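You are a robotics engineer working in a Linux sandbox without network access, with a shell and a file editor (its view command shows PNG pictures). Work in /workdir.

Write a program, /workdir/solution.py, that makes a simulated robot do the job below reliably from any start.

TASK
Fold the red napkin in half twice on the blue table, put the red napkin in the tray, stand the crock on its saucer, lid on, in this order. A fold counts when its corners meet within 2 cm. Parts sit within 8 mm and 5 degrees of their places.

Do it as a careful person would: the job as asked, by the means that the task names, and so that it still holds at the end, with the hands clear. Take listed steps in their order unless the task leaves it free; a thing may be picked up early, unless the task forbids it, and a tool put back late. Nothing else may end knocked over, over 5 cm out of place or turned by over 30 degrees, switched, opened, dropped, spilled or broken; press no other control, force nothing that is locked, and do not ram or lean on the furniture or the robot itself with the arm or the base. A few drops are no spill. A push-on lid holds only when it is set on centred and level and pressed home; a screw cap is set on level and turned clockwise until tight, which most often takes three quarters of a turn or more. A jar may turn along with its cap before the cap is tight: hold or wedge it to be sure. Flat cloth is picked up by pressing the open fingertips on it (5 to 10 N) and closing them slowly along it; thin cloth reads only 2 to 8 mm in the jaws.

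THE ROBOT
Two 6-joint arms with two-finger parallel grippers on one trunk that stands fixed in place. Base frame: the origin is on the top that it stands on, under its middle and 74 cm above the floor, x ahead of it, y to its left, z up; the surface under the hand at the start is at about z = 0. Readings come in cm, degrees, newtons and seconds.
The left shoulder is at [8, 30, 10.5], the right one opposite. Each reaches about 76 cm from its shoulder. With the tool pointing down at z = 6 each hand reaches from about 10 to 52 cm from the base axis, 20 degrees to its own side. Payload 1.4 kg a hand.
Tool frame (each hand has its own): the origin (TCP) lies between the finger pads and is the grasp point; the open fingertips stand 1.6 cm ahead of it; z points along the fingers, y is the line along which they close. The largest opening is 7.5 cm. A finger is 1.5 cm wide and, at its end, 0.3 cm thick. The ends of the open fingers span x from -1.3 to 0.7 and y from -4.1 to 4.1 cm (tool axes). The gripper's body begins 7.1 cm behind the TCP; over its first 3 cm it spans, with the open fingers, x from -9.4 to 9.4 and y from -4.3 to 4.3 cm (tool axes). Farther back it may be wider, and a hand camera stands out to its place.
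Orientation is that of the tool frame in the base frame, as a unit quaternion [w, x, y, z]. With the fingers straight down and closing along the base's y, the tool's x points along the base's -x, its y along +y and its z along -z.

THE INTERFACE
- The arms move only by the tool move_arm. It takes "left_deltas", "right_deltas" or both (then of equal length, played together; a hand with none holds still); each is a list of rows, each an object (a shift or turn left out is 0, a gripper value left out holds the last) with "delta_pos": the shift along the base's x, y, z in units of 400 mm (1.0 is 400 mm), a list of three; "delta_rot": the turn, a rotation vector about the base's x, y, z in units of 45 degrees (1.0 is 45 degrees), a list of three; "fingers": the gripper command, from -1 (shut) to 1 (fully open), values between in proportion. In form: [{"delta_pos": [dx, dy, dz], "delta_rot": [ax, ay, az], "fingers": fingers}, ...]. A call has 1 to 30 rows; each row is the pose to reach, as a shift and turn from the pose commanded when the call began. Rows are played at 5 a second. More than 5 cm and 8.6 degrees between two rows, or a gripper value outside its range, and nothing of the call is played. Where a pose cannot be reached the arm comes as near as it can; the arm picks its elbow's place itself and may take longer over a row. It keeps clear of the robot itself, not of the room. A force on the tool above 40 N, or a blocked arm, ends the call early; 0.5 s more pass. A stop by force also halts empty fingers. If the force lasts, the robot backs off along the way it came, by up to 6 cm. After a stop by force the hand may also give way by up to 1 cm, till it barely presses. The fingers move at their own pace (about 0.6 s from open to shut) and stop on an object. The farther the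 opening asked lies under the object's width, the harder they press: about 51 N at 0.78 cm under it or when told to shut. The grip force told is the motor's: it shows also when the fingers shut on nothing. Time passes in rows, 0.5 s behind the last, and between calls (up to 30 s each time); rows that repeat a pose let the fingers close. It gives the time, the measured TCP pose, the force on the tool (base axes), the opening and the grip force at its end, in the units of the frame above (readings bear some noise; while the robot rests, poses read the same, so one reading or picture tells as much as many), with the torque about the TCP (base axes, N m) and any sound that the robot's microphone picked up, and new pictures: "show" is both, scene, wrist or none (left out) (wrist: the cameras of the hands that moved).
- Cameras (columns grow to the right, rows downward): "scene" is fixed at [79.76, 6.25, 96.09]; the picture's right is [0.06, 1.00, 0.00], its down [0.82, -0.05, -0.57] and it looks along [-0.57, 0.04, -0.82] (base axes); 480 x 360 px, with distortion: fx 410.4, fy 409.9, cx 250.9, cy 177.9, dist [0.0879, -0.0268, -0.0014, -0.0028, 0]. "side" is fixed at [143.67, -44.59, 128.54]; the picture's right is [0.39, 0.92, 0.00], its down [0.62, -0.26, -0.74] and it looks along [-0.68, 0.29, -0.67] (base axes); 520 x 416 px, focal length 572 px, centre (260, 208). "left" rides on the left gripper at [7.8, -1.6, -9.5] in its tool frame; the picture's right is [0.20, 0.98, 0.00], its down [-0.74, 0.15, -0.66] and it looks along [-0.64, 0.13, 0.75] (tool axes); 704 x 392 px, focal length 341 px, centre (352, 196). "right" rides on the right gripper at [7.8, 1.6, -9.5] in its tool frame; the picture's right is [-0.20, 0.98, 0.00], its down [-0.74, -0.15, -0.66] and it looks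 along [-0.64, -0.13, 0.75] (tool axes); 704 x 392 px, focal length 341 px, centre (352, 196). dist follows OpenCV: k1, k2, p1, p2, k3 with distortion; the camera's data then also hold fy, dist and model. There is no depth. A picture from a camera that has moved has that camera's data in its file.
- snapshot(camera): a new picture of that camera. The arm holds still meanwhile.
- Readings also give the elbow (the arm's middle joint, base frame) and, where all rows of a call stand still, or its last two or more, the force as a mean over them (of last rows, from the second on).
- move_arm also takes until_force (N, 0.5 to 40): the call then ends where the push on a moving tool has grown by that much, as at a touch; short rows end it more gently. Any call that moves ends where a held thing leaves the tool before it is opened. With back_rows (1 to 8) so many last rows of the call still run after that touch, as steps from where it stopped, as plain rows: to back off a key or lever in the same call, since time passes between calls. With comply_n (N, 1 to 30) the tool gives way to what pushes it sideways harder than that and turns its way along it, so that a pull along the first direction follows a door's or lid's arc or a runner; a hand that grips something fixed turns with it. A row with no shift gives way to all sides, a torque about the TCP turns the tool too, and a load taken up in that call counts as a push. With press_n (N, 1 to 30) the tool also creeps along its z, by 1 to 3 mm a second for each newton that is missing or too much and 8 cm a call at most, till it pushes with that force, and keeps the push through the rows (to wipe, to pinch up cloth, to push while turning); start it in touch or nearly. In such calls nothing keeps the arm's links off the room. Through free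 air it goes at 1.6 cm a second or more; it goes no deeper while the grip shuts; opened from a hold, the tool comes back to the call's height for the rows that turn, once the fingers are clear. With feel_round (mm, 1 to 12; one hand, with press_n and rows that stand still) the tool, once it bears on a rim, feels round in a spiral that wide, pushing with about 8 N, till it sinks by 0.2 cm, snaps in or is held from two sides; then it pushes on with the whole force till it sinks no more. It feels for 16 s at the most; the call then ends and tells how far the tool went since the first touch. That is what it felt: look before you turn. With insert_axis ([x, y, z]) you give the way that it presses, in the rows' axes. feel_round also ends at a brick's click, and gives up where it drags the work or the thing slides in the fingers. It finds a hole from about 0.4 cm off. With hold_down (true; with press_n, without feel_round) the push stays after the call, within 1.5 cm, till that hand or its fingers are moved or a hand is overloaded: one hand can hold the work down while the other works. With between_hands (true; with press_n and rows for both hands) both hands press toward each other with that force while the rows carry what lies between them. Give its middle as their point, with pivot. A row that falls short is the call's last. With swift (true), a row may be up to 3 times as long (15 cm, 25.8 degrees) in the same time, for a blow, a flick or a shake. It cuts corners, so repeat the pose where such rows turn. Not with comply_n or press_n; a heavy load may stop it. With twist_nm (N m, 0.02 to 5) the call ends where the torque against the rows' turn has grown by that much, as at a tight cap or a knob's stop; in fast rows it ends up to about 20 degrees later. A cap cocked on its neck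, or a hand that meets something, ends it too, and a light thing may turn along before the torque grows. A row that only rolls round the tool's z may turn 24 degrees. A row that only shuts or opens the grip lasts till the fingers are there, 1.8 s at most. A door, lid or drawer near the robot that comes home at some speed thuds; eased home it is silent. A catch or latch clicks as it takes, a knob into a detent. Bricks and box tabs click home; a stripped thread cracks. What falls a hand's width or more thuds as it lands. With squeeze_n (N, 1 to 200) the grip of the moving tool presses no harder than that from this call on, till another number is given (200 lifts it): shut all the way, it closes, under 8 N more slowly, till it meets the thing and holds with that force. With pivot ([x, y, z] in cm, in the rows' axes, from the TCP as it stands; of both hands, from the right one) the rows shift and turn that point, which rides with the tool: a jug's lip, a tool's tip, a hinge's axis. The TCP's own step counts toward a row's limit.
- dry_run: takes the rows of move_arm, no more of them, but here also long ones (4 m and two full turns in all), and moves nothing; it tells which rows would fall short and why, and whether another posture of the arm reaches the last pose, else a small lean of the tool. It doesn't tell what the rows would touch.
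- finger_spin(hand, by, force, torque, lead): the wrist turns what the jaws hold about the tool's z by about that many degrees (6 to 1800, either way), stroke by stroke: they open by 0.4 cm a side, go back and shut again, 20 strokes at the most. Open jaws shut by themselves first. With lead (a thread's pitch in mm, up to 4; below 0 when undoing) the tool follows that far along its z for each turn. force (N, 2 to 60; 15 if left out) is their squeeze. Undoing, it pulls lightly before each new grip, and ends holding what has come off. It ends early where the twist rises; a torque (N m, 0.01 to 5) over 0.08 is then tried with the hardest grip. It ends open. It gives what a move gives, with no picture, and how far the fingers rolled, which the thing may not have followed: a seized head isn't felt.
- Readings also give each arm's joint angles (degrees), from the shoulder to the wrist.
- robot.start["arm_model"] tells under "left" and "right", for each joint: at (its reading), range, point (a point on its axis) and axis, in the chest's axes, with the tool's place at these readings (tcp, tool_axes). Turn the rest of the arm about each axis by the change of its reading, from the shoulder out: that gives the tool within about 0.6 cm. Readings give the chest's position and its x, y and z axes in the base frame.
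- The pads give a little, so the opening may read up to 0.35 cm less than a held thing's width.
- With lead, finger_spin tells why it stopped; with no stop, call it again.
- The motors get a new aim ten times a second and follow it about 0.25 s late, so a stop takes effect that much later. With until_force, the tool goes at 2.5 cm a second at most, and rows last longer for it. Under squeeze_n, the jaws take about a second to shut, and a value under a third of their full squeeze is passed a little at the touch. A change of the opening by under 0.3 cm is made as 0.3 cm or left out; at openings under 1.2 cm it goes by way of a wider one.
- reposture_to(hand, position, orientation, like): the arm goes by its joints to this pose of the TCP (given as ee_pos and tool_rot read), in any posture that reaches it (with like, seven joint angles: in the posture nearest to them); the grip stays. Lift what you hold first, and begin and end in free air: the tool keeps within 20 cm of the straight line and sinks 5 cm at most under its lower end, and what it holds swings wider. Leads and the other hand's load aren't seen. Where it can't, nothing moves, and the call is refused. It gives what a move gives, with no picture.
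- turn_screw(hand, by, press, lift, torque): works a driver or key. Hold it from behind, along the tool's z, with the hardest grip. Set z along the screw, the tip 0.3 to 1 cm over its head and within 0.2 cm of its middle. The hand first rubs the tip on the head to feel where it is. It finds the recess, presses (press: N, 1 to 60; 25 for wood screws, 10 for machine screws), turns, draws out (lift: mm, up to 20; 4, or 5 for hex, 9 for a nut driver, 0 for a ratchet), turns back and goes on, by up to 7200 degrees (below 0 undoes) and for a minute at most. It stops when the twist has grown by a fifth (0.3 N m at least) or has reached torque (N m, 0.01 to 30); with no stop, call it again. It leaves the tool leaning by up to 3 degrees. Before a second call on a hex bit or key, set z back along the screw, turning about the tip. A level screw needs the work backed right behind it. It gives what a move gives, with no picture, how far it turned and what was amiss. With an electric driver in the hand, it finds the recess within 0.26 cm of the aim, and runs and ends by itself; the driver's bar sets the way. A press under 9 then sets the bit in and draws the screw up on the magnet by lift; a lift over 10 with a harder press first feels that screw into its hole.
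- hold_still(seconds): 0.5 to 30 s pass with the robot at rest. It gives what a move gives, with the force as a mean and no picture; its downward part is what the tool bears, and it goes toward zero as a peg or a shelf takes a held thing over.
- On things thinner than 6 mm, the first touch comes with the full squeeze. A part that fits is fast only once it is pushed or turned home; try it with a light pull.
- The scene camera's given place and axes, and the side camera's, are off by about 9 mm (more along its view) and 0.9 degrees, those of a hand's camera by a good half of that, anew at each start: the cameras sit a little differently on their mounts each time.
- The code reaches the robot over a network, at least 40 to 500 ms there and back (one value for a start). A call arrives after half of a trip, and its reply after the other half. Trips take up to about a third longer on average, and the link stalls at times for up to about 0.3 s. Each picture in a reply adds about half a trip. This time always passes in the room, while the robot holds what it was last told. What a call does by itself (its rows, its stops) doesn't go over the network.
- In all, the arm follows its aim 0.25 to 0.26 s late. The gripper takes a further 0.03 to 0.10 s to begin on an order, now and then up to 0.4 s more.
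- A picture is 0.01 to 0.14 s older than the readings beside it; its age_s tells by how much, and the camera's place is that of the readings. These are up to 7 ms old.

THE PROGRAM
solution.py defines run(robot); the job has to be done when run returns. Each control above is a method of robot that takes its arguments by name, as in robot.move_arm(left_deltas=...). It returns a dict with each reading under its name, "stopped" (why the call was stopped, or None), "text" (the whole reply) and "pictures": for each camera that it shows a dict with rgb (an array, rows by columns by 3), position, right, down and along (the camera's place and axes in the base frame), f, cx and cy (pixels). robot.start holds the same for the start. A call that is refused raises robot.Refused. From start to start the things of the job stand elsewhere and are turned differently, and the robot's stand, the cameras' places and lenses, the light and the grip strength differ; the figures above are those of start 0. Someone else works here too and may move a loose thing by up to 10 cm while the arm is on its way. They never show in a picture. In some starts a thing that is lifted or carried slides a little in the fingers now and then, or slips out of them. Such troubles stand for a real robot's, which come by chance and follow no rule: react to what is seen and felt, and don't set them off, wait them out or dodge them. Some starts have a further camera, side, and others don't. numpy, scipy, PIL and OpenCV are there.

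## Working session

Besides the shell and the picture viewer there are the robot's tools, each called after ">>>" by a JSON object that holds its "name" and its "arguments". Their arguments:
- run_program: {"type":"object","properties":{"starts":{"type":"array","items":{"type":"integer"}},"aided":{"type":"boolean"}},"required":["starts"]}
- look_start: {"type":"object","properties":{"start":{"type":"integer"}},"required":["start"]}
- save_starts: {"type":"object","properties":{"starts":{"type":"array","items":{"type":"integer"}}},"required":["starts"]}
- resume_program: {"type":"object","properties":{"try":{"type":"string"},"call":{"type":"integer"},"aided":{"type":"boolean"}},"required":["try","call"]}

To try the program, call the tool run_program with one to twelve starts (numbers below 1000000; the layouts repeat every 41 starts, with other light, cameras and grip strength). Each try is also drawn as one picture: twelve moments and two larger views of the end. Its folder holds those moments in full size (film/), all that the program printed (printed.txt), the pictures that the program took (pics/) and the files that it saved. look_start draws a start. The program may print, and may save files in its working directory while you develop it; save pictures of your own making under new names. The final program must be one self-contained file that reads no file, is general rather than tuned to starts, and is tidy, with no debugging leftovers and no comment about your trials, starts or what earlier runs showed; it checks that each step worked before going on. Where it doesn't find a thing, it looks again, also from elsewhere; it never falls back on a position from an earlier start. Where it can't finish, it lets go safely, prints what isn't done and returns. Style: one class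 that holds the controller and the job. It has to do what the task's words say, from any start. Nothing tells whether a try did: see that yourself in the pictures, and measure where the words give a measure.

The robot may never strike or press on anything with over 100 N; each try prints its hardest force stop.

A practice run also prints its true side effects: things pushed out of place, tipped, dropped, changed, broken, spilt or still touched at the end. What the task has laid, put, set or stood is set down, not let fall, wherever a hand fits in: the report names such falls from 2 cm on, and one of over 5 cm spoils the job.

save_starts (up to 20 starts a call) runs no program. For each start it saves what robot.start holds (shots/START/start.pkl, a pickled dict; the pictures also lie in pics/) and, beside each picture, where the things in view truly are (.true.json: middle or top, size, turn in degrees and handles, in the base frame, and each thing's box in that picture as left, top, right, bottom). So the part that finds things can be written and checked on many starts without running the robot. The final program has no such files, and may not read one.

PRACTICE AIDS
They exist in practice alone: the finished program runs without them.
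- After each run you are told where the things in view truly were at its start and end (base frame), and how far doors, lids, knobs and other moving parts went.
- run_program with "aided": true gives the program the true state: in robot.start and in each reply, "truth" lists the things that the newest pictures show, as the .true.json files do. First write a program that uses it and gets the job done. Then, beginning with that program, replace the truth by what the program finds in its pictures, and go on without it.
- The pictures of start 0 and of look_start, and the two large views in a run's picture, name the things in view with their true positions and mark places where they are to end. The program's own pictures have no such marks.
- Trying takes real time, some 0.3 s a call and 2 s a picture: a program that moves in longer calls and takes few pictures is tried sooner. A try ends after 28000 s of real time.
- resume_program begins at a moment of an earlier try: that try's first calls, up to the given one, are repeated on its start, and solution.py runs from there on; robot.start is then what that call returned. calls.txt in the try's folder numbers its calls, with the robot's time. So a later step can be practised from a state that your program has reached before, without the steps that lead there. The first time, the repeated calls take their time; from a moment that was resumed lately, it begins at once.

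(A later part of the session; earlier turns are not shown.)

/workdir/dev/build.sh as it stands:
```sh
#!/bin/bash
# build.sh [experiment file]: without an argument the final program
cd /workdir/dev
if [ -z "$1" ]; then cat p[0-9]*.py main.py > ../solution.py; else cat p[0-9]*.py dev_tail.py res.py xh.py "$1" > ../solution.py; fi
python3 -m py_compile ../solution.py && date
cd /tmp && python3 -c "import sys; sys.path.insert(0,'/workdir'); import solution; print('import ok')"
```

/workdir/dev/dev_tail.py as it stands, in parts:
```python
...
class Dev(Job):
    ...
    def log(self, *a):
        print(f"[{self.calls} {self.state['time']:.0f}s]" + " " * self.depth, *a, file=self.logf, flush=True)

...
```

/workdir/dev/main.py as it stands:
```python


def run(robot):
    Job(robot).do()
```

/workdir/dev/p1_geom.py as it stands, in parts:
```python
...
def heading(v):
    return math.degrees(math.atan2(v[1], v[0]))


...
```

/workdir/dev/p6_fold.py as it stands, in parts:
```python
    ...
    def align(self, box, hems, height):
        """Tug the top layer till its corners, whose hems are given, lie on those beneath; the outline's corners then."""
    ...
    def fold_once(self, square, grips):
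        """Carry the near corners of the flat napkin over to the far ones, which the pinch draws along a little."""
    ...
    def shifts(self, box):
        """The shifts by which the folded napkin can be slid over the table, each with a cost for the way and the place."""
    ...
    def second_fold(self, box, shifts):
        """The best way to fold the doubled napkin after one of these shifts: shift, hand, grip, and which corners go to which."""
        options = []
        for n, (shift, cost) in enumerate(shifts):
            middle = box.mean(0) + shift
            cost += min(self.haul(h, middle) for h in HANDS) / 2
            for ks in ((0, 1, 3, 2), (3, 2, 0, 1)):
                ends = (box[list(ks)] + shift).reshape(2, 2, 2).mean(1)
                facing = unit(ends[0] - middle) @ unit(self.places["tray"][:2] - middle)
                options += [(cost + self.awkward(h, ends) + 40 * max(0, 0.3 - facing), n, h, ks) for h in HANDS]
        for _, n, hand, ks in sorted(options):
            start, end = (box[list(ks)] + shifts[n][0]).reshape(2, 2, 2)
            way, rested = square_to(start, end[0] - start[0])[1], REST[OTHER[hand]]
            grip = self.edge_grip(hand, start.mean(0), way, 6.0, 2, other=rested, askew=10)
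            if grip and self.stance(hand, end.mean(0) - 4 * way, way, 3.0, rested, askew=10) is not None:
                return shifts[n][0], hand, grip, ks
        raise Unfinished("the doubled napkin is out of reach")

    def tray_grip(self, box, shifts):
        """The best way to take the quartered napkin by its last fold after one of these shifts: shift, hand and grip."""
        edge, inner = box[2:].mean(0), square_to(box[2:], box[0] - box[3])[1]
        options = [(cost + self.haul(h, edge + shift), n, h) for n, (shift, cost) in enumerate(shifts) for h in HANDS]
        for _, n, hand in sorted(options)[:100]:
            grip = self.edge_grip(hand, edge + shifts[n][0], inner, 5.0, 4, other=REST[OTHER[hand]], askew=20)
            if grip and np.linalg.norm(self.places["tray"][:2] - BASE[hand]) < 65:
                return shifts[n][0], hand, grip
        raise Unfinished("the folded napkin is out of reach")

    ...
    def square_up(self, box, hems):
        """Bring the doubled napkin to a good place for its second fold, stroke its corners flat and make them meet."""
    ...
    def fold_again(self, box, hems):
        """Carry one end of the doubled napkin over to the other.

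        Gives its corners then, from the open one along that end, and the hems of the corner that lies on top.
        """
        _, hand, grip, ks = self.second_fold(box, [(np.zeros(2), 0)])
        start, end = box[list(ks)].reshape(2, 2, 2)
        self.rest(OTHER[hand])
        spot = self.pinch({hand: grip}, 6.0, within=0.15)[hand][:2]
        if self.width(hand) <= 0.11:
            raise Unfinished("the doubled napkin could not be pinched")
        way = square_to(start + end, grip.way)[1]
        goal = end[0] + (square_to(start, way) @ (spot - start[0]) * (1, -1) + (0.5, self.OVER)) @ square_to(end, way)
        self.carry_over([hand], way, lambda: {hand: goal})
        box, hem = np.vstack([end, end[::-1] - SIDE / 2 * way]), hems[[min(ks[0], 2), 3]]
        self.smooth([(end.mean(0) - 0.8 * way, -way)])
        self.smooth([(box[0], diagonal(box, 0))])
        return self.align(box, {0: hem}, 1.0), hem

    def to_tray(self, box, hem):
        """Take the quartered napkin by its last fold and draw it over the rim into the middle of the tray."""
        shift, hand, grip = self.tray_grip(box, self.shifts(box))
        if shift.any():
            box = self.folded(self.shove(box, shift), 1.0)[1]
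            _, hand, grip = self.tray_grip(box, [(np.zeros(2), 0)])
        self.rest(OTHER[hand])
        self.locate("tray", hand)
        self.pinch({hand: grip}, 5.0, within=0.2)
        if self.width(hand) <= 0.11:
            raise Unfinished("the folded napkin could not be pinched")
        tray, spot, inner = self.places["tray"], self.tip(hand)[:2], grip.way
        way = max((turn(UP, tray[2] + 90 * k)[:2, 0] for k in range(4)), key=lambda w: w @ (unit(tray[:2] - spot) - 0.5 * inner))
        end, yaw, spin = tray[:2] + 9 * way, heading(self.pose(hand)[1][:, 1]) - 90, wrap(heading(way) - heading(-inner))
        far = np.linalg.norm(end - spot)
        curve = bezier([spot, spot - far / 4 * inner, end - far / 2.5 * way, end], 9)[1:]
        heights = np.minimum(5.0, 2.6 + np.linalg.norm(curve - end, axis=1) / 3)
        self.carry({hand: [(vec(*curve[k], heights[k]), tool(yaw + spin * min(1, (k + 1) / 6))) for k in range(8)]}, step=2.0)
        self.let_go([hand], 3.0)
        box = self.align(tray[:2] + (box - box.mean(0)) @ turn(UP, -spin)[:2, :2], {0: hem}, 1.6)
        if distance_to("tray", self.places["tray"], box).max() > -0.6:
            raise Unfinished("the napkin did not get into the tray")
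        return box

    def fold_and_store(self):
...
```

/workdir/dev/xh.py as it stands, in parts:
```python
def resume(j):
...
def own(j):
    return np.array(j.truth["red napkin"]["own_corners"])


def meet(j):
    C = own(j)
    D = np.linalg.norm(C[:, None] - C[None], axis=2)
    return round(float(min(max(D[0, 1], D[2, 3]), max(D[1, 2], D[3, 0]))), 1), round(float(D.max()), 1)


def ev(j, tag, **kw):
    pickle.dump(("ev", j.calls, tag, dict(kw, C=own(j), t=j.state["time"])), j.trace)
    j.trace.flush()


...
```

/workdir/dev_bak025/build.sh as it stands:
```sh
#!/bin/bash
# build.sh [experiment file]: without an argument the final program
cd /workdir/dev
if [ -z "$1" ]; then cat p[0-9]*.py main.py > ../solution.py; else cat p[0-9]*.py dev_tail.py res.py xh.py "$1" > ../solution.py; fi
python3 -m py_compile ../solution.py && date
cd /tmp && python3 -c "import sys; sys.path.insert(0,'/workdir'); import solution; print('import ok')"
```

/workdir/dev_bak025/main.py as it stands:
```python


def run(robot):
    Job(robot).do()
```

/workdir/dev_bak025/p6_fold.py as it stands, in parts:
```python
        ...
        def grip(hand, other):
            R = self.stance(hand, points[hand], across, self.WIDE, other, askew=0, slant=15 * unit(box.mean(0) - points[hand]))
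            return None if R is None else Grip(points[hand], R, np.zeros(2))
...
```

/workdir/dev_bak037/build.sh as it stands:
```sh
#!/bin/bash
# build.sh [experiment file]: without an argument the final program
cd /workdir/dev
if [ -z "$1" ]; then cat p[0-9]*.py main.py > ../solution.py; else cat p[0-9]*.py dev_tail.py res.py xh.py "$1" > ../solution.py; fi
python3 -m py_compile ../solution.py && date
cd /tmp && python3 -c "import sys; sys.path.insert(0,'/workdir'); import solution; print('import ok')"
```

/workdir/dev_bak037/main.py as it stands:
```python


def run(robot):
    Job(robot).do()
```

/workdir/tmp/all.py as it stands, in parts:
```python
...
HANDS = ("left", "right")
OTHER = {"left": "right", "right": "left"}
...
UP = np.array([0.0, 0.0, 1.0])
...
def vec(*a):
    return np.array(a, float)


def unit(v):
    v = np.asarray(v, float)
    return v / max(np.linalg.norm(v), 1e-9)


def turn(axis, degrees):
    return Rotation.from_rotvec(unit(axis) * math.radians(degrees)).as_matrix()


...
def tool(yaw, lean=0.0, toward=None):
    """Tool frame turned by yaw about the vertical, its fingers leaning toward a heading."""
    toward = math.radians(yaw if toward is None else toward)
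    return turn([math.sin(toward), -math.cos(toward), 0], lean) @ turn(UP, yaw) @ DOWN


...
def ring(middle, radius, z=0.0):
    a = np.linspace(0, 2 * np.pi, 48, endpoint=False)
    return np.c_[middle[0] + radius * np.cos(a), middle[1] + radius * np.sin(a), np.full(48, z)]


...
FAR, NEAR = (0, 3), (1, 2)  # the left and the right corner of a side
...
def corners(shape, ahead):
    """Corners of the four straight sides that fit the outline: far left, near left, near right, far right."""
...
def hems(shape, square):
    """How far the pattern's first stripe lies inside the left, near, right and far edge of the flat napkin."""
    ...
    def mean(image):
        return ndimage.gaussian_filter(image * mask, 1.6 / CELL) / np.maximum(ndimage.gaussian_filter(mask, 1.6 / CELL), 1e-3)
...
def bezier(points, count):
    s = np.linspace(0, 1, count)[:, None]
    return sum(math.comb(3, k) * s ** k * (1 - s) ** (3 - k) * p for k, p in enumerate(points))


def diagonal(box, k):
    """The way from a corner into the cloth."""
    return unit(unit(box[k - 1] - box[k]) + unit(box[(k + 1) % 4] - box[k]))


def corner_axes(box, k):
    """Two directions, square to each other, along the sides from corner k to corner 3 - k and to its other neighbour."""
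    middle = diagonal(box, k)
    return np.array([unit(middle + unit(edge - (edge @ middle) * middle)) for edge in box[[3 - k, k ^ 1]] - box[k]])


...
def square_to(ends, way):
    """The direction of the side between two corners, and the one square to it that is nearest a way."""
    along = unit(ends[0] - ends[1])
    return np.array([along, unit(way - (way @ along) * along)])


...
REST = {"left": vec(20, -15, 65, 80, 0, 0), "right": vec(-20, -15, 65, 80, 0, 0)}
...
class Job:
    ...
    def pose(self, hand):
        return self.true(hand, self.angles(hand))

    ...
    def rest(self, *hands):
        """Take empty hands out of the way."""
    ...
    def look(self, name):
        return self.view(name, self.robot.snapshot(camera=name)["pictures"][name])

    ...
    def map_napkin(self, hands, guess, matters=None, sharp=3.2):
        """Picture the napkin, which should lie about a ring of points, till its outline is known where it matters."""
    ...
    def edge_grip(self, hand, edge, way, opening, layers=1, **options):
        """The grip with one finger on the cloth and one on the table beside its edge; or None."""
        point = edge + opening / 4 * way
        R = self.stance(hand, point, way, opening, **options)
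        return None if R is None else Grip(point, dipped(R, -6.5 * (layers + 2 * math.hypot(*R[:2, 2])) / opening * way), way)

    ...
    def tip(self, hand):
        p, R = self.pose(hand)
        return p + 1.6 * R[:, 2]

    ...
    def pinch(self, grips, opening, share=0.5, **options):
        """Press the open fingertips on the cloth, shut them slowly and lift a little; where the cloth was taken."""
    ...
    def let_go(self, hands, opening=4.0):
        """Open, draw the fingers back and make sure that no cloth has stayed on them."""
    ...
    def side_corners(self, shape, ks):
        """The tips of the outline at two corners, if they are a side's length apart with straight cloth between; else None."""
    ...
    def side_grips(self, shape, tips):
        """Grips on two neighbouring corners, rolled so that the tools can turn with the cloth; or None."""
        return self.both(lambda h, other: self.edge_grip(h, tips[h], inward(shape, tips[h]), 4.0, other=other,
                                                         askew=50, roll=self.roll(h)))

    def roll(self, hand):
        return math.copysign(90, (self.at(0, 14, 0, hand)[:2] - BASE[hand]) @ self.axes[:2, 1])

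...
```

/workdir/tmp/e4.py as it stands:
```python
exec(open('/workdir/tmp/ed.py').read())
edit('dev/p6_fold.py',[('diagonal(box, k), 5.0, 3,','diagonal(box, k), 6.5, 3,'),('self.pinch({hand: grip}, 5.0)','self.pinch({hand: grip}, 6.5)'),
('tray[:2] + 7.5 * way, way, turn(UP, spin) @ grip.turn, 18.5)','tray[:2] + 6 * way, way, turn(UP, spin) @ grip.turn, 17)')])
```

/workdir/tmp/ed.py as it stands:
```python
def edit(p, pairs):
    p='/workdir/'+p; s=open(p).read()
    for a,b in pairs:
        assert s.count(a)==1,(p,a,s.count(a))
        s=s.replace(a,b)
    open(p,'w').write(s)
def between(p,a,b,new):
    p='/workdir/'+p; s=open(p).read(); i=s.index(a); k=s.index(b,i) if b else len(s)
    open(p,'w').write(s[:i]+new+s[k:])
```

```bash
cd /workdir; cp -r dev dev_bak053; python3 - <<'EOF'
exec(open('tmp/ed.py').read())
s=open('dev/p6_fold.py').read()
s=s.replace("facing = unit(ends[0] - middle) @ unit(self.places[\"tray\"][:2] - middle)","facing = unit(ends[1] - middle) @ unit(self.places[\"tray\"][:2] - middle)")
s=s.replace('''        """The best way to take the quartered napkin by its last fold after one of these shifts: shift, hand and grip."""
        edge, inner = box[2:].mean(0), square_to(box[2:], box[0] - box[3])[1]''','''        """The best way to take the quartered napkin by its open end after one of these shifts: shift, hand and grip."""
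        edge, inner = box[:2].mean(0), square_to(box[:2], box[3] - box[0])[1]''')
s=s.replace("grip = self.edge_grip(hand, edge + shifts[n][0], inner, 5.0, 4, other=REST[OTHER[hand]], askew=20)","grip = self.edge_grip(hand, edge + shifts[n][0], inner, 6.0, 3, other=REST[OTHER[hand]], askew=20)")
s=s.replace("Take the quartered napkin by its last fold and draw","Take the quartered napkin by its open end and draw")
s=s.replace("self.pinch({hand: grip}, 5.0, within=0.2)","self.pinch({hand: grip}, 6.0, within=0.2)")
s=s.replace('''tray[:2] + 9 * way,''','''tray[:2] + 5 * way,''')
s=s.replace('''        curve = bezier([spot, spot - far / 4 * inner, end - far / 2.5 * way, end], 9)[1:]
        heights = np.minimum(5.0, 2.6 + np.linalg.norm(curve - end, axis=1) / 3)
        self.carry({hand: [(vec(*curve[k], heights[k]), tool(yaw + spin * min(1, (k + 1) / 6))) for k in range(8)]}, step=2.0)
        self.let_go([hand], 3.0)
        box = self.align(tray[:2] + (box - box.mean(0)) @ turn(UP, -spin)[:2, :2], {0: hem}, 1.6)
''','''        curve = bezier([spot, spot - far / 4 * inner, end - far / 2.5 * way, end], 9)
        heights = np.minimum(5.5, 2.6 + np.linalg.norm(curve - end, axis=1) / 3)
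        self.carry({hand: [(vec(*curve[k], heights[k]), tool(yaw + spin * min(1, k / 6))) for k in range(9)]}, step=2.0)
        self.let_go([hand], 3.0)
        box = self.folded(tray[:2] + (box - box.mean(0)) @ turn(UP, -spin)[:2, :2], 1.6)[1]
        self.smooth([(box[:2].mean(0), -way)])
        self.smooth([(box[0], diagonal(box, 0))])
        box = self.align(box, {0: hem}, 1.6)
''')
s=s.replace("(1, -1) + (0.5, self.OVER))","(1, -1) + (0.0, self.OVER))")
open('dev/p6_fold.py','w').write(s)
EOF
cat > dev/x30.py <<'EOF'


def experiment(j):
    try:
        trial(j)
    finally:
        print("".join(l[:190].rstrip() + "\n" for l in open("log.txt") if " P " in l or "pinch" in l or "!" in l and "joint 6" not in l or "variant" in l))


def watch_folds(j, square):
    """Logs the true corners round each action from the flat napkin on."""
    ids = [np.linalg.norm(own(j)[:, :2] - c, axis=1).argmin() for c in square]
    state = dict(ids=ids, quartered=False)

    def note(tag, look=True):
        if look:
            j.look("scene")
        C = own(j)[state["ids"]]
        ev(j, "note", what=tag, ids=state["ids"], quartered=state["quartered"])
        if not state["quartered"]:
            return j.log("P", tag, meet(j), *[np.round(c, 1) for c in C], "top", j.truth["red napkin"]["top_z"])
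        j.log("P", tag, meet(j), np.round(C[0], 1), "BCD uv", *[np.round(np.r_[(c - C[0])[:2] @ state["frame"].T, c[2]], 1) for c in C[1:]], "top", j.truth["red napkin"]["top_z"])
    return state, note


def trial(j):
    resume(j)
    j.look("scene")
    shape = j.map_napkin(HANDS, ring(j.middle, 19, 0.3))
    square = corners(shape, j.axes[:, 0])
    state, note = watch_folds(j, square)
    pattern = hems(shape, square)
    box = j.fold_once(square, j.side_grips(shape, j.side_corners(shape, NEAR)))
    j.align = lambda box, hems, height: j.folded(box, height)[1]
    box = j.square_up(box, pattern)
    note("doubled")
    j.OVER = OVER
    if j.second_fold(box, [(np.zeros(2), 0)])[3][0] == 0:
        state["ids"] = state["ids"][::-1]
    box, hem = j.fold_again(box, pattern)
    state.update(quartered=True, frame=corner_axes(box, 0))
    note("quartered")
    carry, smooth, folded = j.carry, j.smooth, j.folded

    def spy_carry(*a, **kw):
        note("pinched")
        carry(*a, **kw)
        note("held")

    def spy_folded(*a):
        r = folded(*a)
        state["frame"] = corner_axes(r[1], 0)
        note("mapped", False)
        return r

    def spy_smooth(*a):
        smooth(*a)
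        note("smoothed")
    j.carry, j.smooth, j.folded = spy_carry, spy_smooth, spy_folded
    j.to_tray(box, hem)


OVER = -0.4
EOF
dev/build.sh x30.py
```

```text
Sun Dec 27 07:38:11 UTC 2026
import ok
```

>>> {"name": "resume_program", "arguments": {"try": "026_start1804", "call": 114, "aided": true}}

```text
start 1804: the program ran to its end; ended at 335 s after 134 calls; force stops 0; side effects: none; picture: runs/054_start1804/film.png
truly, at the start (base frame, cm): red napkin middle [37.9, 9.1, 2.0], its own corners [[44.2, 6.7, 0.1], [40.2, 15.4, 0.1], [29.0, 13.9, 0.2], [40.5, 4.3, 2.8]], 18% lying open; blue table top [19.5, 10.0, 0.0], turned 90.0 degrees; tray tray top [38.0, 45.0, 0.6], turned 90.0 degrees; saucer middle [38.6, -16.1, 0.8], turned 8.0 degrees; soup crock middle [27.6, -35.5, 3.3], turned 54.0 degrees; crock lid middle [14.9, -9.9, 2.0], turned -35.0 degrees; tray middle [38.0, 45.0, 1.1], turned 90.0 degrees
truly, at the end (base frame, cm): red napkin middle [37.0, 42.8, 1.5], its own corners [[41.6, 53.3, 0.7], [37.2, 44.6, 1.3], [37.3, 32.2, 3.2], [43.0, 51.2, 1.5]], 28% lying open; blue table top [19.5, 10.0, 0.0], turned 90.0 degrees; tray tray top [38.0, 45.0, 0.6], turned 90.0 degrees; saucer middle [38.6, -16.1, 0.8], turned 8.0 degrees; soup crock middle [27.6, -35.5, 3.3], turned 54.0 degrees; crock lid middle [14.9, -9.9, 2.0], turned -35.0 degrees; tray middle [38.0, 45.0, 1.1], turned 90.0 degrees
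[5 166s]    ! move_arm ['right hand out of reach, approached as far as the arm can: row 6 (row 6: the arm would meet the other arm; short by 1.2 cm and 3.0 degrees)']
[21 190s]   pinch right [22.5, -2.4] at [24.25 -0.63  0.21] op 4.0 y [-0.8, -0.6, -0.0] z [0.0, 0.0, -1.0] w 0.18 corner 0 at 0.3
[21 190s]   pinch left [23.4, 27.0] at [24.55 25.54  0.26] op 4.0 y [0.7, -0.8, 0.0] z [0.1, 0.0, -1.0] w 0.16 corner 3 at 0.2
[61 241s] P doubled (1.6, 30.1) [40.8 29.4  0.1] [40.5 28.6  1.1] [44.2 -0.3  1. ] [45.5 -0.3  0.1] top 1.6
[68 253s]  pinch left [37.1, -0.6] at [36.89  1.95  0.13] op 6.0 y [-0.2, 1.0, 0.0] z [-0.0, 0.0, -1.0] w 0.26 corner 0 at 5.6
[92 283s] P quartered (10.7, 10.8) [40.2 28.   0.2] BCD uv [0.3 0.4 0.9] [-1.   1.   0.2] [7.5 7.6 0.3] top 2.6
[100 295s]  pinch left [32.7, 26.6] at [33.37 23.78  0.13] op 6.0 y [-0.2, 1.0, -0.1] z [0.0, -0.1, -1.0] w 0.26 corner 1 at 4.7
[101 295s]  P pinched (7.5, 9.9) [37.4 28.1  0.1] BCD uv [1.2 0.3 1.4] [2.8 1.5 4. ] [8.9 4.3 0.6] top 4.2
[103 300s]  P held (13.4, 20.5) [37.3 31.7  3. ] BCD uv [-18.2  -9.2   1.6] [-18.   -7.5   5.3] [-13.1  -2.8   2. ] top 5.3
[111 309s]  P mapped (13.2, 22.3) [37.3 31.7  3.1] BCD uv [-18.8  -8.1   1.5] [-21.1  -6.8   0.7] [-13.   -1.8   1.7] top 4.2
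[120 319s]  P smoothed (12.8, 22.0) [37.3 32.   3.1] BCD uv [-18.5  -7.9   1.5] [-20.8  -6.9   0.7] [-12.6  -1.5   1.3] top 4.0
[127 327s]  P smoothed (12.5, 21.7) [37.3 32.2  3.2] BCD uv [-18.2  -7.8   1.5] [-20.5  -6.6   0.7] [-12.3  -1.3   1.3] top 4.0
[134 335s]  P mapped (12.5, 21.7) [37.3 32.2  3.2] BCD uv [-18.3  -7.7   1.5] [-20.5  -6.6   0.7] [-12.3  -1.2   1.3] top 4.0

EXC
```

```bash
cd /workdir; cat > dev/x31.py <<'EOF'


def experiment(j):
    try:
        trial(j)
    finally:
        print("".join(l[:170].rstrip() + "\n" for l in open("log.txt") if " P " in l or "pinch" in l or "!" in l and "joint 6" not in l or "variant" in l))


def trial(j):
    resume(j)
    j.look("scene")
    C = own(j)
    shape = j.map_napkin(HANDS, ring(j.places["napkin"], 10, 1.0), sharp=4.0)
    box = corners(shape, j.axes[:, 0])
    box = np.roll(box, -np.linalg.norm(box - C[:, :2].mean(0), axis=1).argmin(), 0)
    if (box[3] - box[0])[1] < (box[1] - box[0])[1]:
        box = box[[0, 3, 2, 1]]
    frame = [corner_axes(box, 0)]

    def note(tag, *cams):
        for c in cams or ("scene",):
            j.look(c)
        C = own(j)[[1, 0, 3, 2]]
        j.log("P", tag, meet(j), np.round(C[0], 1), "BCD uv", *[np.round(np.r_[(c - C[0])[:2] @ frame[0].T, c[2]], 1) for c in C[1:]], "top", j.truth["red napkin"]["top_z"])
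    note("before")
    hand = "left"
    j.rest("right")
    along, inner = square_to(box[:2], box[3] - box[0])
    grip = j.edge_grip(hand, box[1] + V * along, inner, 6.0, LAYERS, other=REST["right"], askew=20)
    j.pinch({hand: grip}, 6.0, within=0.2)
    note("pinched", hand, "scene")
    spot, tray = j.tip(hand)[:2], j.places["tray"]
    y = j.pose(hand)[1][:, 1]
    yaw = heading(y) - 90
    path = [((26, -6), -30, 3), ((21, -2), -75, 3), ((20, 6), -120, 3), ((25, 15), -160, 3), ((32, 24), -180, 4.5), ((35, 30), -190, 5.5), ((36, 38), -190, 5.5), ((35, 46), -170, 4), ((33, 50), -160, 2.6)]
    for ks in (slice(0, 5), slice(5, 7), slice(7, 9)):
        j.carry({hand: [(vec(*p, z), tool(yaw + a * SPIN)) for p, a, z in path[ks]]}, step=2.0)
        note("carried", "scene", "side")
    j.let_go([hand], 3.0)
    shape = j.map_napkin([hand], ring(tray, 10, 1.6), sharp=4.0)
    box = corners(shape, j.axes[:, 0])
    box = np.roll(box, -np.linalg.norm(box - own(j)[:, :2].mean(0), axis=1).argmin(), 0)
    if box[3][1] > box[1][1]:
        box = box[[0, 3, 2, 1]]
    frame[0] = corner_axes(box, 0)
    note("tray")
    along, inner = square_to(box[:2], box[3] - box[0])
    j.smooth([(box[1] + V * along, inner)])
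    j.map_napkin([hand], ring(tray, 10, 1.6), sharp=4.0)
    note("smoothed")


V, LAYERS, SPIN = 4.0, 3, 1.0
EOF
dev/build.sh x31.py; grep -n "^def tool" -A6 dev/p1_geom.py
```

```text
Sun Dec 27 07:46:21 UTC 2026
import ok
56:def tool(yaw, lean=0.0, toward=None):
57-    """Tool frame turned by yaw about the vertical, its fingers leaning toward a heading."""
58-    toward = math.radians(yaw if toward is None else toward)
59-    return turn([math.sin(toward), -math.cos(toward), 0], lean) @ turn(UP, yaw) @ DOWN
60-
61-
62-def dipped(R, low):
```

>>> {"name": "resume_program", "arguments": {"try": "026_start1804", "call": 206, "aided": true}}

```text
start 1804: the program ran to its end; ended at 343 s after 50 calls; force stops 0; side effects: none; picture: runs/055_start1804/film.png
truly, at the start (base frame, cm): red napkin middle [37.9, 9.1, 2.0], its own corners [[44.2, 6.7, 0.1], [40.2, 15.4, 0.1], [29.0, 13.9, 0.2], [40.5, 4.3, 2.8]], 18% lying open; blue table top [19.5, 10.0, 0.0], turned 90.0 degrees; tray tray top [38.0, 45.0, 0.6], turned 90.0 degrees; saucer middle [38.6, -16.1, 0.8], turned 8.0 degrees; soup crock middle [27.6, -35.5, 3.3], turned 54.0 degrees; crock lid middle [14.9, -9.9, 2.0], turned -35.0 degrees; tray middle [38.0, 45.0, 1.1], turned 90.0 degrees
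truly, at the end (base frame, cm): red napkin middle [34.9, 46.1, 1.8], its own corners [[37.8, 53.8, 0.8], [46.0, 39.6, 0.7], [31.6, 54.2, 0.7], [34.3, 54.3, 0.7]], 24% lying open; blue table top [19.5, 10.0, 0.0], turned 90.0 degrees; tray tray top [38.0, 45.0, 0.6], turned 90.0 degrees; saucer middle [38.6, -16.1, 0.8], turned 8.0 degrees; soup crock middle [27.6, -35.5, 3.3], turned 54.0 degrees; crock lid middle [14.9, -9.9, 2.0], turned -35.0 degrees; tray middle [38.0, 45.0, 1.1], turned 90.0 degrees
[9 287s] P before (2.0, 2.5) [44.  -2.8  0.1] BCD uv [-0.6  1.8  0.8] [0.1 0.1 0.2] [ 0.5 -0.3  0.2] top 2.2
[17 300s] pinch left [31.7, -4.3] at [31.19 -1.59  0.3 ] op 6.0 y [-0.2, 1.0, 0.1] z [-0.0, 0.1, -1.0] w 0.34 corner 0 at 9.6
[19 300s] P pinched (2.6, 3.7) [42.8 -2.7  0.1] BCD uv [0.9 2.6 2.6] [0.4 0.7 0.9] [ 0.8 -0.1  1.5] top 3.5
[22 306s] P carried (4.6, 6.3) [20.1 19.2  0.1] BCD uv [-0.5 -3.5  5.3] [-0.2 -1.9  4.2] [-0.7 -1.6  4.4] top 7.1
[26 316s] P carried (17.7, 21.3) [41.1 23.8  0.7] BCD uv [16.3 -5.3  5.3] [20.3 -0.9  1.9] [21.3  1.4  1.6] top 8.1
[29 318s] P carried (16.5, 20.0) [45.  39.6  0.7] BCD uv [15.9  4.3  0.7] [16.5  8.   0.7] [16.7 11.   0.7] top 5.4
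[36 323s] P tray (16.7, 20.3) [45.2 39.5  0.7] BCD uv [ -8.8 -14.2   0.7] [ -6.7 -17.4   0.7] [ -4.9 -19.7   0.7] top 6.0
[50 342s] P smoothed (16.4, 20.5) [46.  39.6  0.7] BCD uv [ -8.  -14.3   0.8] [ -6.6 -17.6   0.7] [ -5.2 -19.8   0.7] top 5.8
```

```bash
cd /workdir; wc -l dev/p*.py dev/main.py; cat dev/p6_fold.py
```

```text
  132 dev/p1_geom.py
  245 dev/p2_vision.py
  208 dev/p3_cloth.py
  409 dev/p4_base.py
  449 dev/p5_spread.py
  203 dev/p6_fold.py
  155 dev/p7_crock.py
   36 dev/p8_job.py
    4 dev/main.py
 1841 total

    # ------------------------------------------------------------ folding

    INSET, WIDE, MORE, FIRM, OVER = 2.0, 7.0, 0.3, 0.0, 0.1

    def carry_over(self, hands, way, goals):
        """Carry the pinched side over in an arc and let it go; goals() tells where the fingertips are to end by now."""
        def poses(hand, goal, stops):
            """The tool's x turns over with the cloth, but is kept from standing steeply."""
            start, x = starts[hand], first[hand]
            half, level = np.linalg.norm(goal - start) / 2, np.sign(x @ axis) * abs(x[:2] @ way) ** 3 * axis
            return [(vec(*(start + s * (goal - start)), max(z * half, 2.3)),
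                     aligned(turn(axis, slope) @ x + math.sin(math.radians(slope)) * level, turn(axis, 30 * s) @ -UP))
                    for s, z, slope in stops]
        axis, starts = np.cross(UP, vec(*way, 0)), {h: self.tip(h)[:2] for h in hands}
        first = {h: unit(self.pose(h)[1][:, 0] * (1, 1, 0)) for h in hands}
        for stops in (((0.2, 0.45, 60), (0.5, 0.9, 90)), ((0.75, 0.52, 120), (0.9, 0.25, 155), (1, 0, 180))):
            ways = {h: poses(h, goal, stops) for h, goal in goals().items()}
            self.carry(ways, step=2.2)
        turns = {h: self.true(h, self.aimed(h))[1] for h in hands}
        self.settle({h: (ways[h][-1][0] - 1.6 * R[:, 2], R) for h, R in turns.items()}, tries=2)
        self.let_go(hands, 3.0)

    def folded(self, guess, height):
        """The outline of the folded napkin, and its corners in the order of those guessed."""
        shape = self.map_napkin(HANDS, ring(guess.mean(0), 0.4 * sides(guess).max() + 4, height), sharp=6.0)
        box = corners(shape, self.axes[:, 0])
        box = min((np.roll(box, k, 0)[::step] for k in range(4) for step in (1, -1)), key=lambda b: np.linalg.norm(b - guess))
        self.loose = box[:1] if sides(guess).max() < 24 else box[list(FAR)]
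        return shape, box

    def tug(self, corner, shift, axes):
        """Shift the top layer's corner: the pressed fingers take a step, one after the other, so one always holds the rest."""
        way = unit(shift)
        point = corner + (self.INSET + self.WIDE / 2 * np.abs(axes @ way)) @ axes
        for hand in sorted(HANDS, key=lambda h: abs(np.linalg.norm(point - BASE[h]) - 34)):
            R = self.stance(hand, point, way, self.WIDE, REST[OTHER[hand]], askew=20)
            if R is not None:
                widths = np.linspace(self.WIDE, self.WIDE - min(np.linalg.norm(shift) + self.MORE, 3.8), 4)
                self.rest(OTHER[hand])
                depth = self.press({hand: Grip(point, R, way)}, self.WIDE, within=0.2, firmer=self.FIRM)[hand]
                self.slide({hand: Grip(point, R, way)}, widths[1:])
                self.slide({hand: Grip(point, R, -way)}, widths[-2::-1])
                self.nudge({hand: (6 + depth) * UP})
                return

    def align(self, box, hems, height):
        """Tug the top layer till its corners, whose hems are given, lie on those beneath; the outline's corners then."""
        size = vec(len(hems), 1) * SIDE / 2
        for left in reversed(range(6)):
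            shape, box = self.folded(box, height)
            misshapen = max(np.abs(sides(box) - size[[1, 0, 1, 0]]).max() - 0.3, ragged(shape.rim, box))
            found = {k: misfit(shape, box, k, hem, size) for k, hem in hems.items()}
            apart, k = max((9 if f is None else np.linalg.norm(f[1]), k) for k, f in found.items())
            if apart < (0.9 if left > 2 else 1.3) and misshapen < 1.5:
                return box
            if misshapen > 5 or not left:
                raise Unfinished("the napkin's corners do not meet")
            if 0.6 < apart < 9:
                self.tug(*found[k], corner_axes(box, k))
            else:
                self.smooth([(box[k], diagonal(box, k))])

    def fold_once(self, square, grips):
        """Carry the near corners of the flat napkin over to the far ones, which the pinch draws along a little."""
        def goals():
            after = self.look("scene")
            found = [drift(before, after, p) for p in square[list(FAR)]]
            fit, shift = max(found, key=lambda f: f[0])
            if fit > 0.8:
                ends.append(square[list(FAR)] + [s if f > 0.8 and np.linalg.norm(s - shift) < 2.2 else shift for f, s in found])
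            if not ends:
                raise Unfinished("the napkin has left its place")
            return {h: ends[-1].mean(0) + (side * span / 2, -3.1) @ square_to(ends[-1], way) for h, side in zip(HANDS, (1, -1))}
        way, ends = unit(square[0] + square[3] - square[1] - square[2]), []
        self.rest(*HANDS)
        before = self.look("scene")
        self.take_side(grips)
        span = np.linalg.norm(self.tip("left") - self.tip("right"))
        if span < SIDE - 4.5:
            raise Unfinished("the napkin was not taken by its corners")
        self.carry_over(HANDS, way, goals)
        self.loose = ends[-1]
        return ends[-1][[0, 0, 1, 1]] - np.outer((0, 1, 1, 0), SIDE / 2 * square_to(ends[-1], way)[1])

    def awkward(self, hand, points):
        return np.maximum(0, np.abs(np.linalg.norm(np.reshape(points, (-1, 2)) - BASE[hand], axis=1) - 33) - 9).sum()

    def shifts(self, box):
        """The shifts by which the folded napkin can be slid over the table, each with a cost for the way and the place."""
        found, room = [], self.clearance(border(box)).min()
        for shift in 2.0 * (np.indices((17, 17)).reshape(2, -1).T - 8):
            passing = [self.clearance(border(box + s * shift)).min() for s in (0.25, 0.5, 0.75, 1)]
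            if not shift.any() or min(passing) > min(0.5, room - 1) and self.margin(box + shift) > 0:
                found.append((shift, 3 * max(0, 3.5 - passing[-1]) + 0.1 * np.linalg.norm(shift) + 3 * shift.any()))
        return found

    def haul(self, hand, point):
        """How awkward it is for a hand to take the napkin at a point and bring it to the tray."""
        return self.awkward(hand, point) + 3 * max(0, np.linalg.norm(self.places["tray"][:2] - BASE[hand]) - 52)

    def second_fold(self, box, shifts):
        """The best way to fold the doubled napkin after one of these shifts: shift, hand, grip, and which corners go to which."""
        options = []
        for n, (shift, cost) in enumerate(shifts):
            middle = box.mean(0) + shift
            cost += min(self.haul(h, middle) for h in HANDS) / 2
            for ks in ((0, 1, 3, 2), (3, 2, 0, 1)):
                ends = (box[list(ks)] + shift).reshape(2, 2, 2).mean(1)
                facing = unit(ends[1] - middle) @ unit(self.places["tray"][:2] - middle)
                options += [(cost + self.awkward(h, ends) + 40 * max(0, 0.3 - facing), n, h, ks) for h in HANDS]
        for _, n, hand, ks in sorted(options):
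            start, end = (box[list(ks)] + shifts[n][0]).reshape(2, 2, 2)
            way, rested = square_to(start, end[0] - start[0])[1], REST[OTHER[hand]]
            grip = self.edge_grip(hand, start.mean(0), way, 6.0, 2, other=rested, askew=10)
            if grip and self.stance(hand, end.mean(0) - 4 * way, way, 3.0, rested, askew=10) is not None:
                return shifts[n][0], hand, grip, ks
        raise Unfinished("the doubled napkin is out of reach")

    def tray_grip(self, box, shifts):
        """The best way to take the quartered napkin by its open end after one of these shifts: shift, hand and grip."""
        edge, inner = box[:2].mean(0), square_to(box[:2], box[3] - box[0])[1]
        options = [(cost + self.haul(h, edge + shift), n, h) for n, (shift, cost) in enumerate(shifts) for h in HANDS]
        for _, n, hand in sorted(options)[:100]:
            grip = self.edge_grip(hand, edge + shifts[n][0], inner, 6.0, 3, other=REST[OTHER[hand]], askew=20)
            if grip and np.linalg.norm(self.places["tray"][:2] - BASE[hand]) < 65:
                return shifts[n][0], hand, grip
        raise Unfinished("the folded napkin is out of reach")

    def shove(self, box, shift):
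        """Slide the folded napkin over the table with the fingertips; where its corners should be then."""
        point, across = box.mean(0) + 2.5 * unit(shift), unit(box[0] - box[3])
        for hand in sorted(HANDS, key=lambda h: np.linalg.norm(point - BASE[h])):
            R = self.stance(hand, point, across, 7.5, REST[OTHER[hand]], askew=30)
            if R is not None:
                self.rest(OTHER[hand])
                depth = self.press({hand: Grip(point, R, across)}, 7.5)[hand]
                self.nudge({hand: vec(*shift, 0)}, step=1.2)
                self.nudge({hand: (7 + depth) * UP})
                return box + shift
        return box

    def square_up(self, box, hems):
        """Bring the doubled napkin to a good place for its second fold, stroke its corners flat and make them meet."""
        for k in range(3):
            shift = self.second_fold(box, self.shifts(box))[0]
            if k and not shift.any():
                break
            box = self.folded(self.shove(box, shift) if shift.any() else box, 0.6)[1]
        self.smooth([(box[k], diagonal(box, k)) for k in FAR])
        return self.align(box, {0: hems[[0, 1]], 3: hems[[2, 1]]}, 0.6)

    def fold_again(self, box, hems):
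        """Carry one end of the doubled napkin over to the other.

        Gives its corners then, from the open one along that end, and the hems of the corner that lies on top.
        """
        _, hand, grip, ks = self.second_fold(box, [(np.zeros(2), 0)])
        start, end = box[list(ks)].reshape(2, 2, 2)
        self.rest(OTHER[hand])
        spot = self.pinch({hand: grip}, 6.0, within=0.15)[hand][:2]
        if self.width(hand) <= 0.11:
            raise Unfinished("the doubled napkin could not be pinched")
        way = square_to(start + end, grip.way)[1]
        goal = end[0] + (square_to(start, way) @ (spot - start[0]) * (1, -1) + (0.0, self.OVER)) @ square_to(end, way)
        self.carry_over([hand], way, lambda: {hand: goal})
        box, hem = np.vstack([end, end[::-1] - SIDE / 2 * way]), hems[[min(ks[0], 2), 3]]
        self.smooth([(end.mean(0) - 0.8 * way, -way)])
        self.smooth([(box[0], diagonal(box, 0))])
        return self.align(box, {0: hem}, 1.0), hem

    def to_tray(self, box, hem):
        """Take the quartered napkin by its open end and draw it over the rim into the middle of the tray."""
        shift, hand, grip = self.tray_grip(box, self.shifts(box))
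        if shift.any():
            box = self.folded(self.shove(box, shift), 1.0)[1]
            _, hand, grip = self.tray_grip(box, [(np.zeros(2), 0)])
        self.rest(OTHER[hand])
        self.locate("tray", hand)
        self.pinch({hand: grip}, 6.0, within=0.2)
        if self.width(hand) <= 0.11:
            raise Unfinished("the folded napkin could not be pinched")
        tray, spot, inner = self.places["tray"], self.tip(hand)[:2], grip.way
        way = max((turn(UP, tray[2] + 90 * k)[:2, 0] for k in range(4)), key=lambda w: w @ (unit(tray[:2] - spot) - 0.5 * inner))
        end, yaw, spin = tray[:2] + 5 * way, heading(self.pose(hand)[1][:, 1]) - 90, wrap(heading(way) - heading(-inner))
        far = np.linalg.norm(end - spot)
        curve = bezier([spot, spot - far / 4 * inner, end - far / 2.5 * way, end], 9)
        heights = np.minimum(5.5, 2.6 + np.linalg.norm(curve - end, axis=1) / 3)
        self.carry({hand: [(vec(*curve[k], heights[k]), tool(yaw + spin * min(1, k / 6))) for k in range(9)]}, step=2.0)
        self.let_go([hand], 3.0)
        box = self.folded(tray[:2] + (box - box.mean(0)) @ turn(UP, -spin)[:2, :2], 1.6)[1]
        self.smooth([(box[:2].mean(0), -way)])
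        self.smooth([(box[0], diagonal(box, 0))])
        box = self.align(box, {0: hem}, 1.6)
        if distance_to("tray", self.places["tray"], box).max() > -0.6:
            raise Unfinished("the napkin did not get into the tray")
        return box

    def fold_and_store(self):
        shape, square, grips = self.spread()
        pattern = hems(shape, square)
        box = self.square_up(self.fold_once(square, grips), pattern)
        return self.to_tray(*self.fold_again(box, pattern))
```

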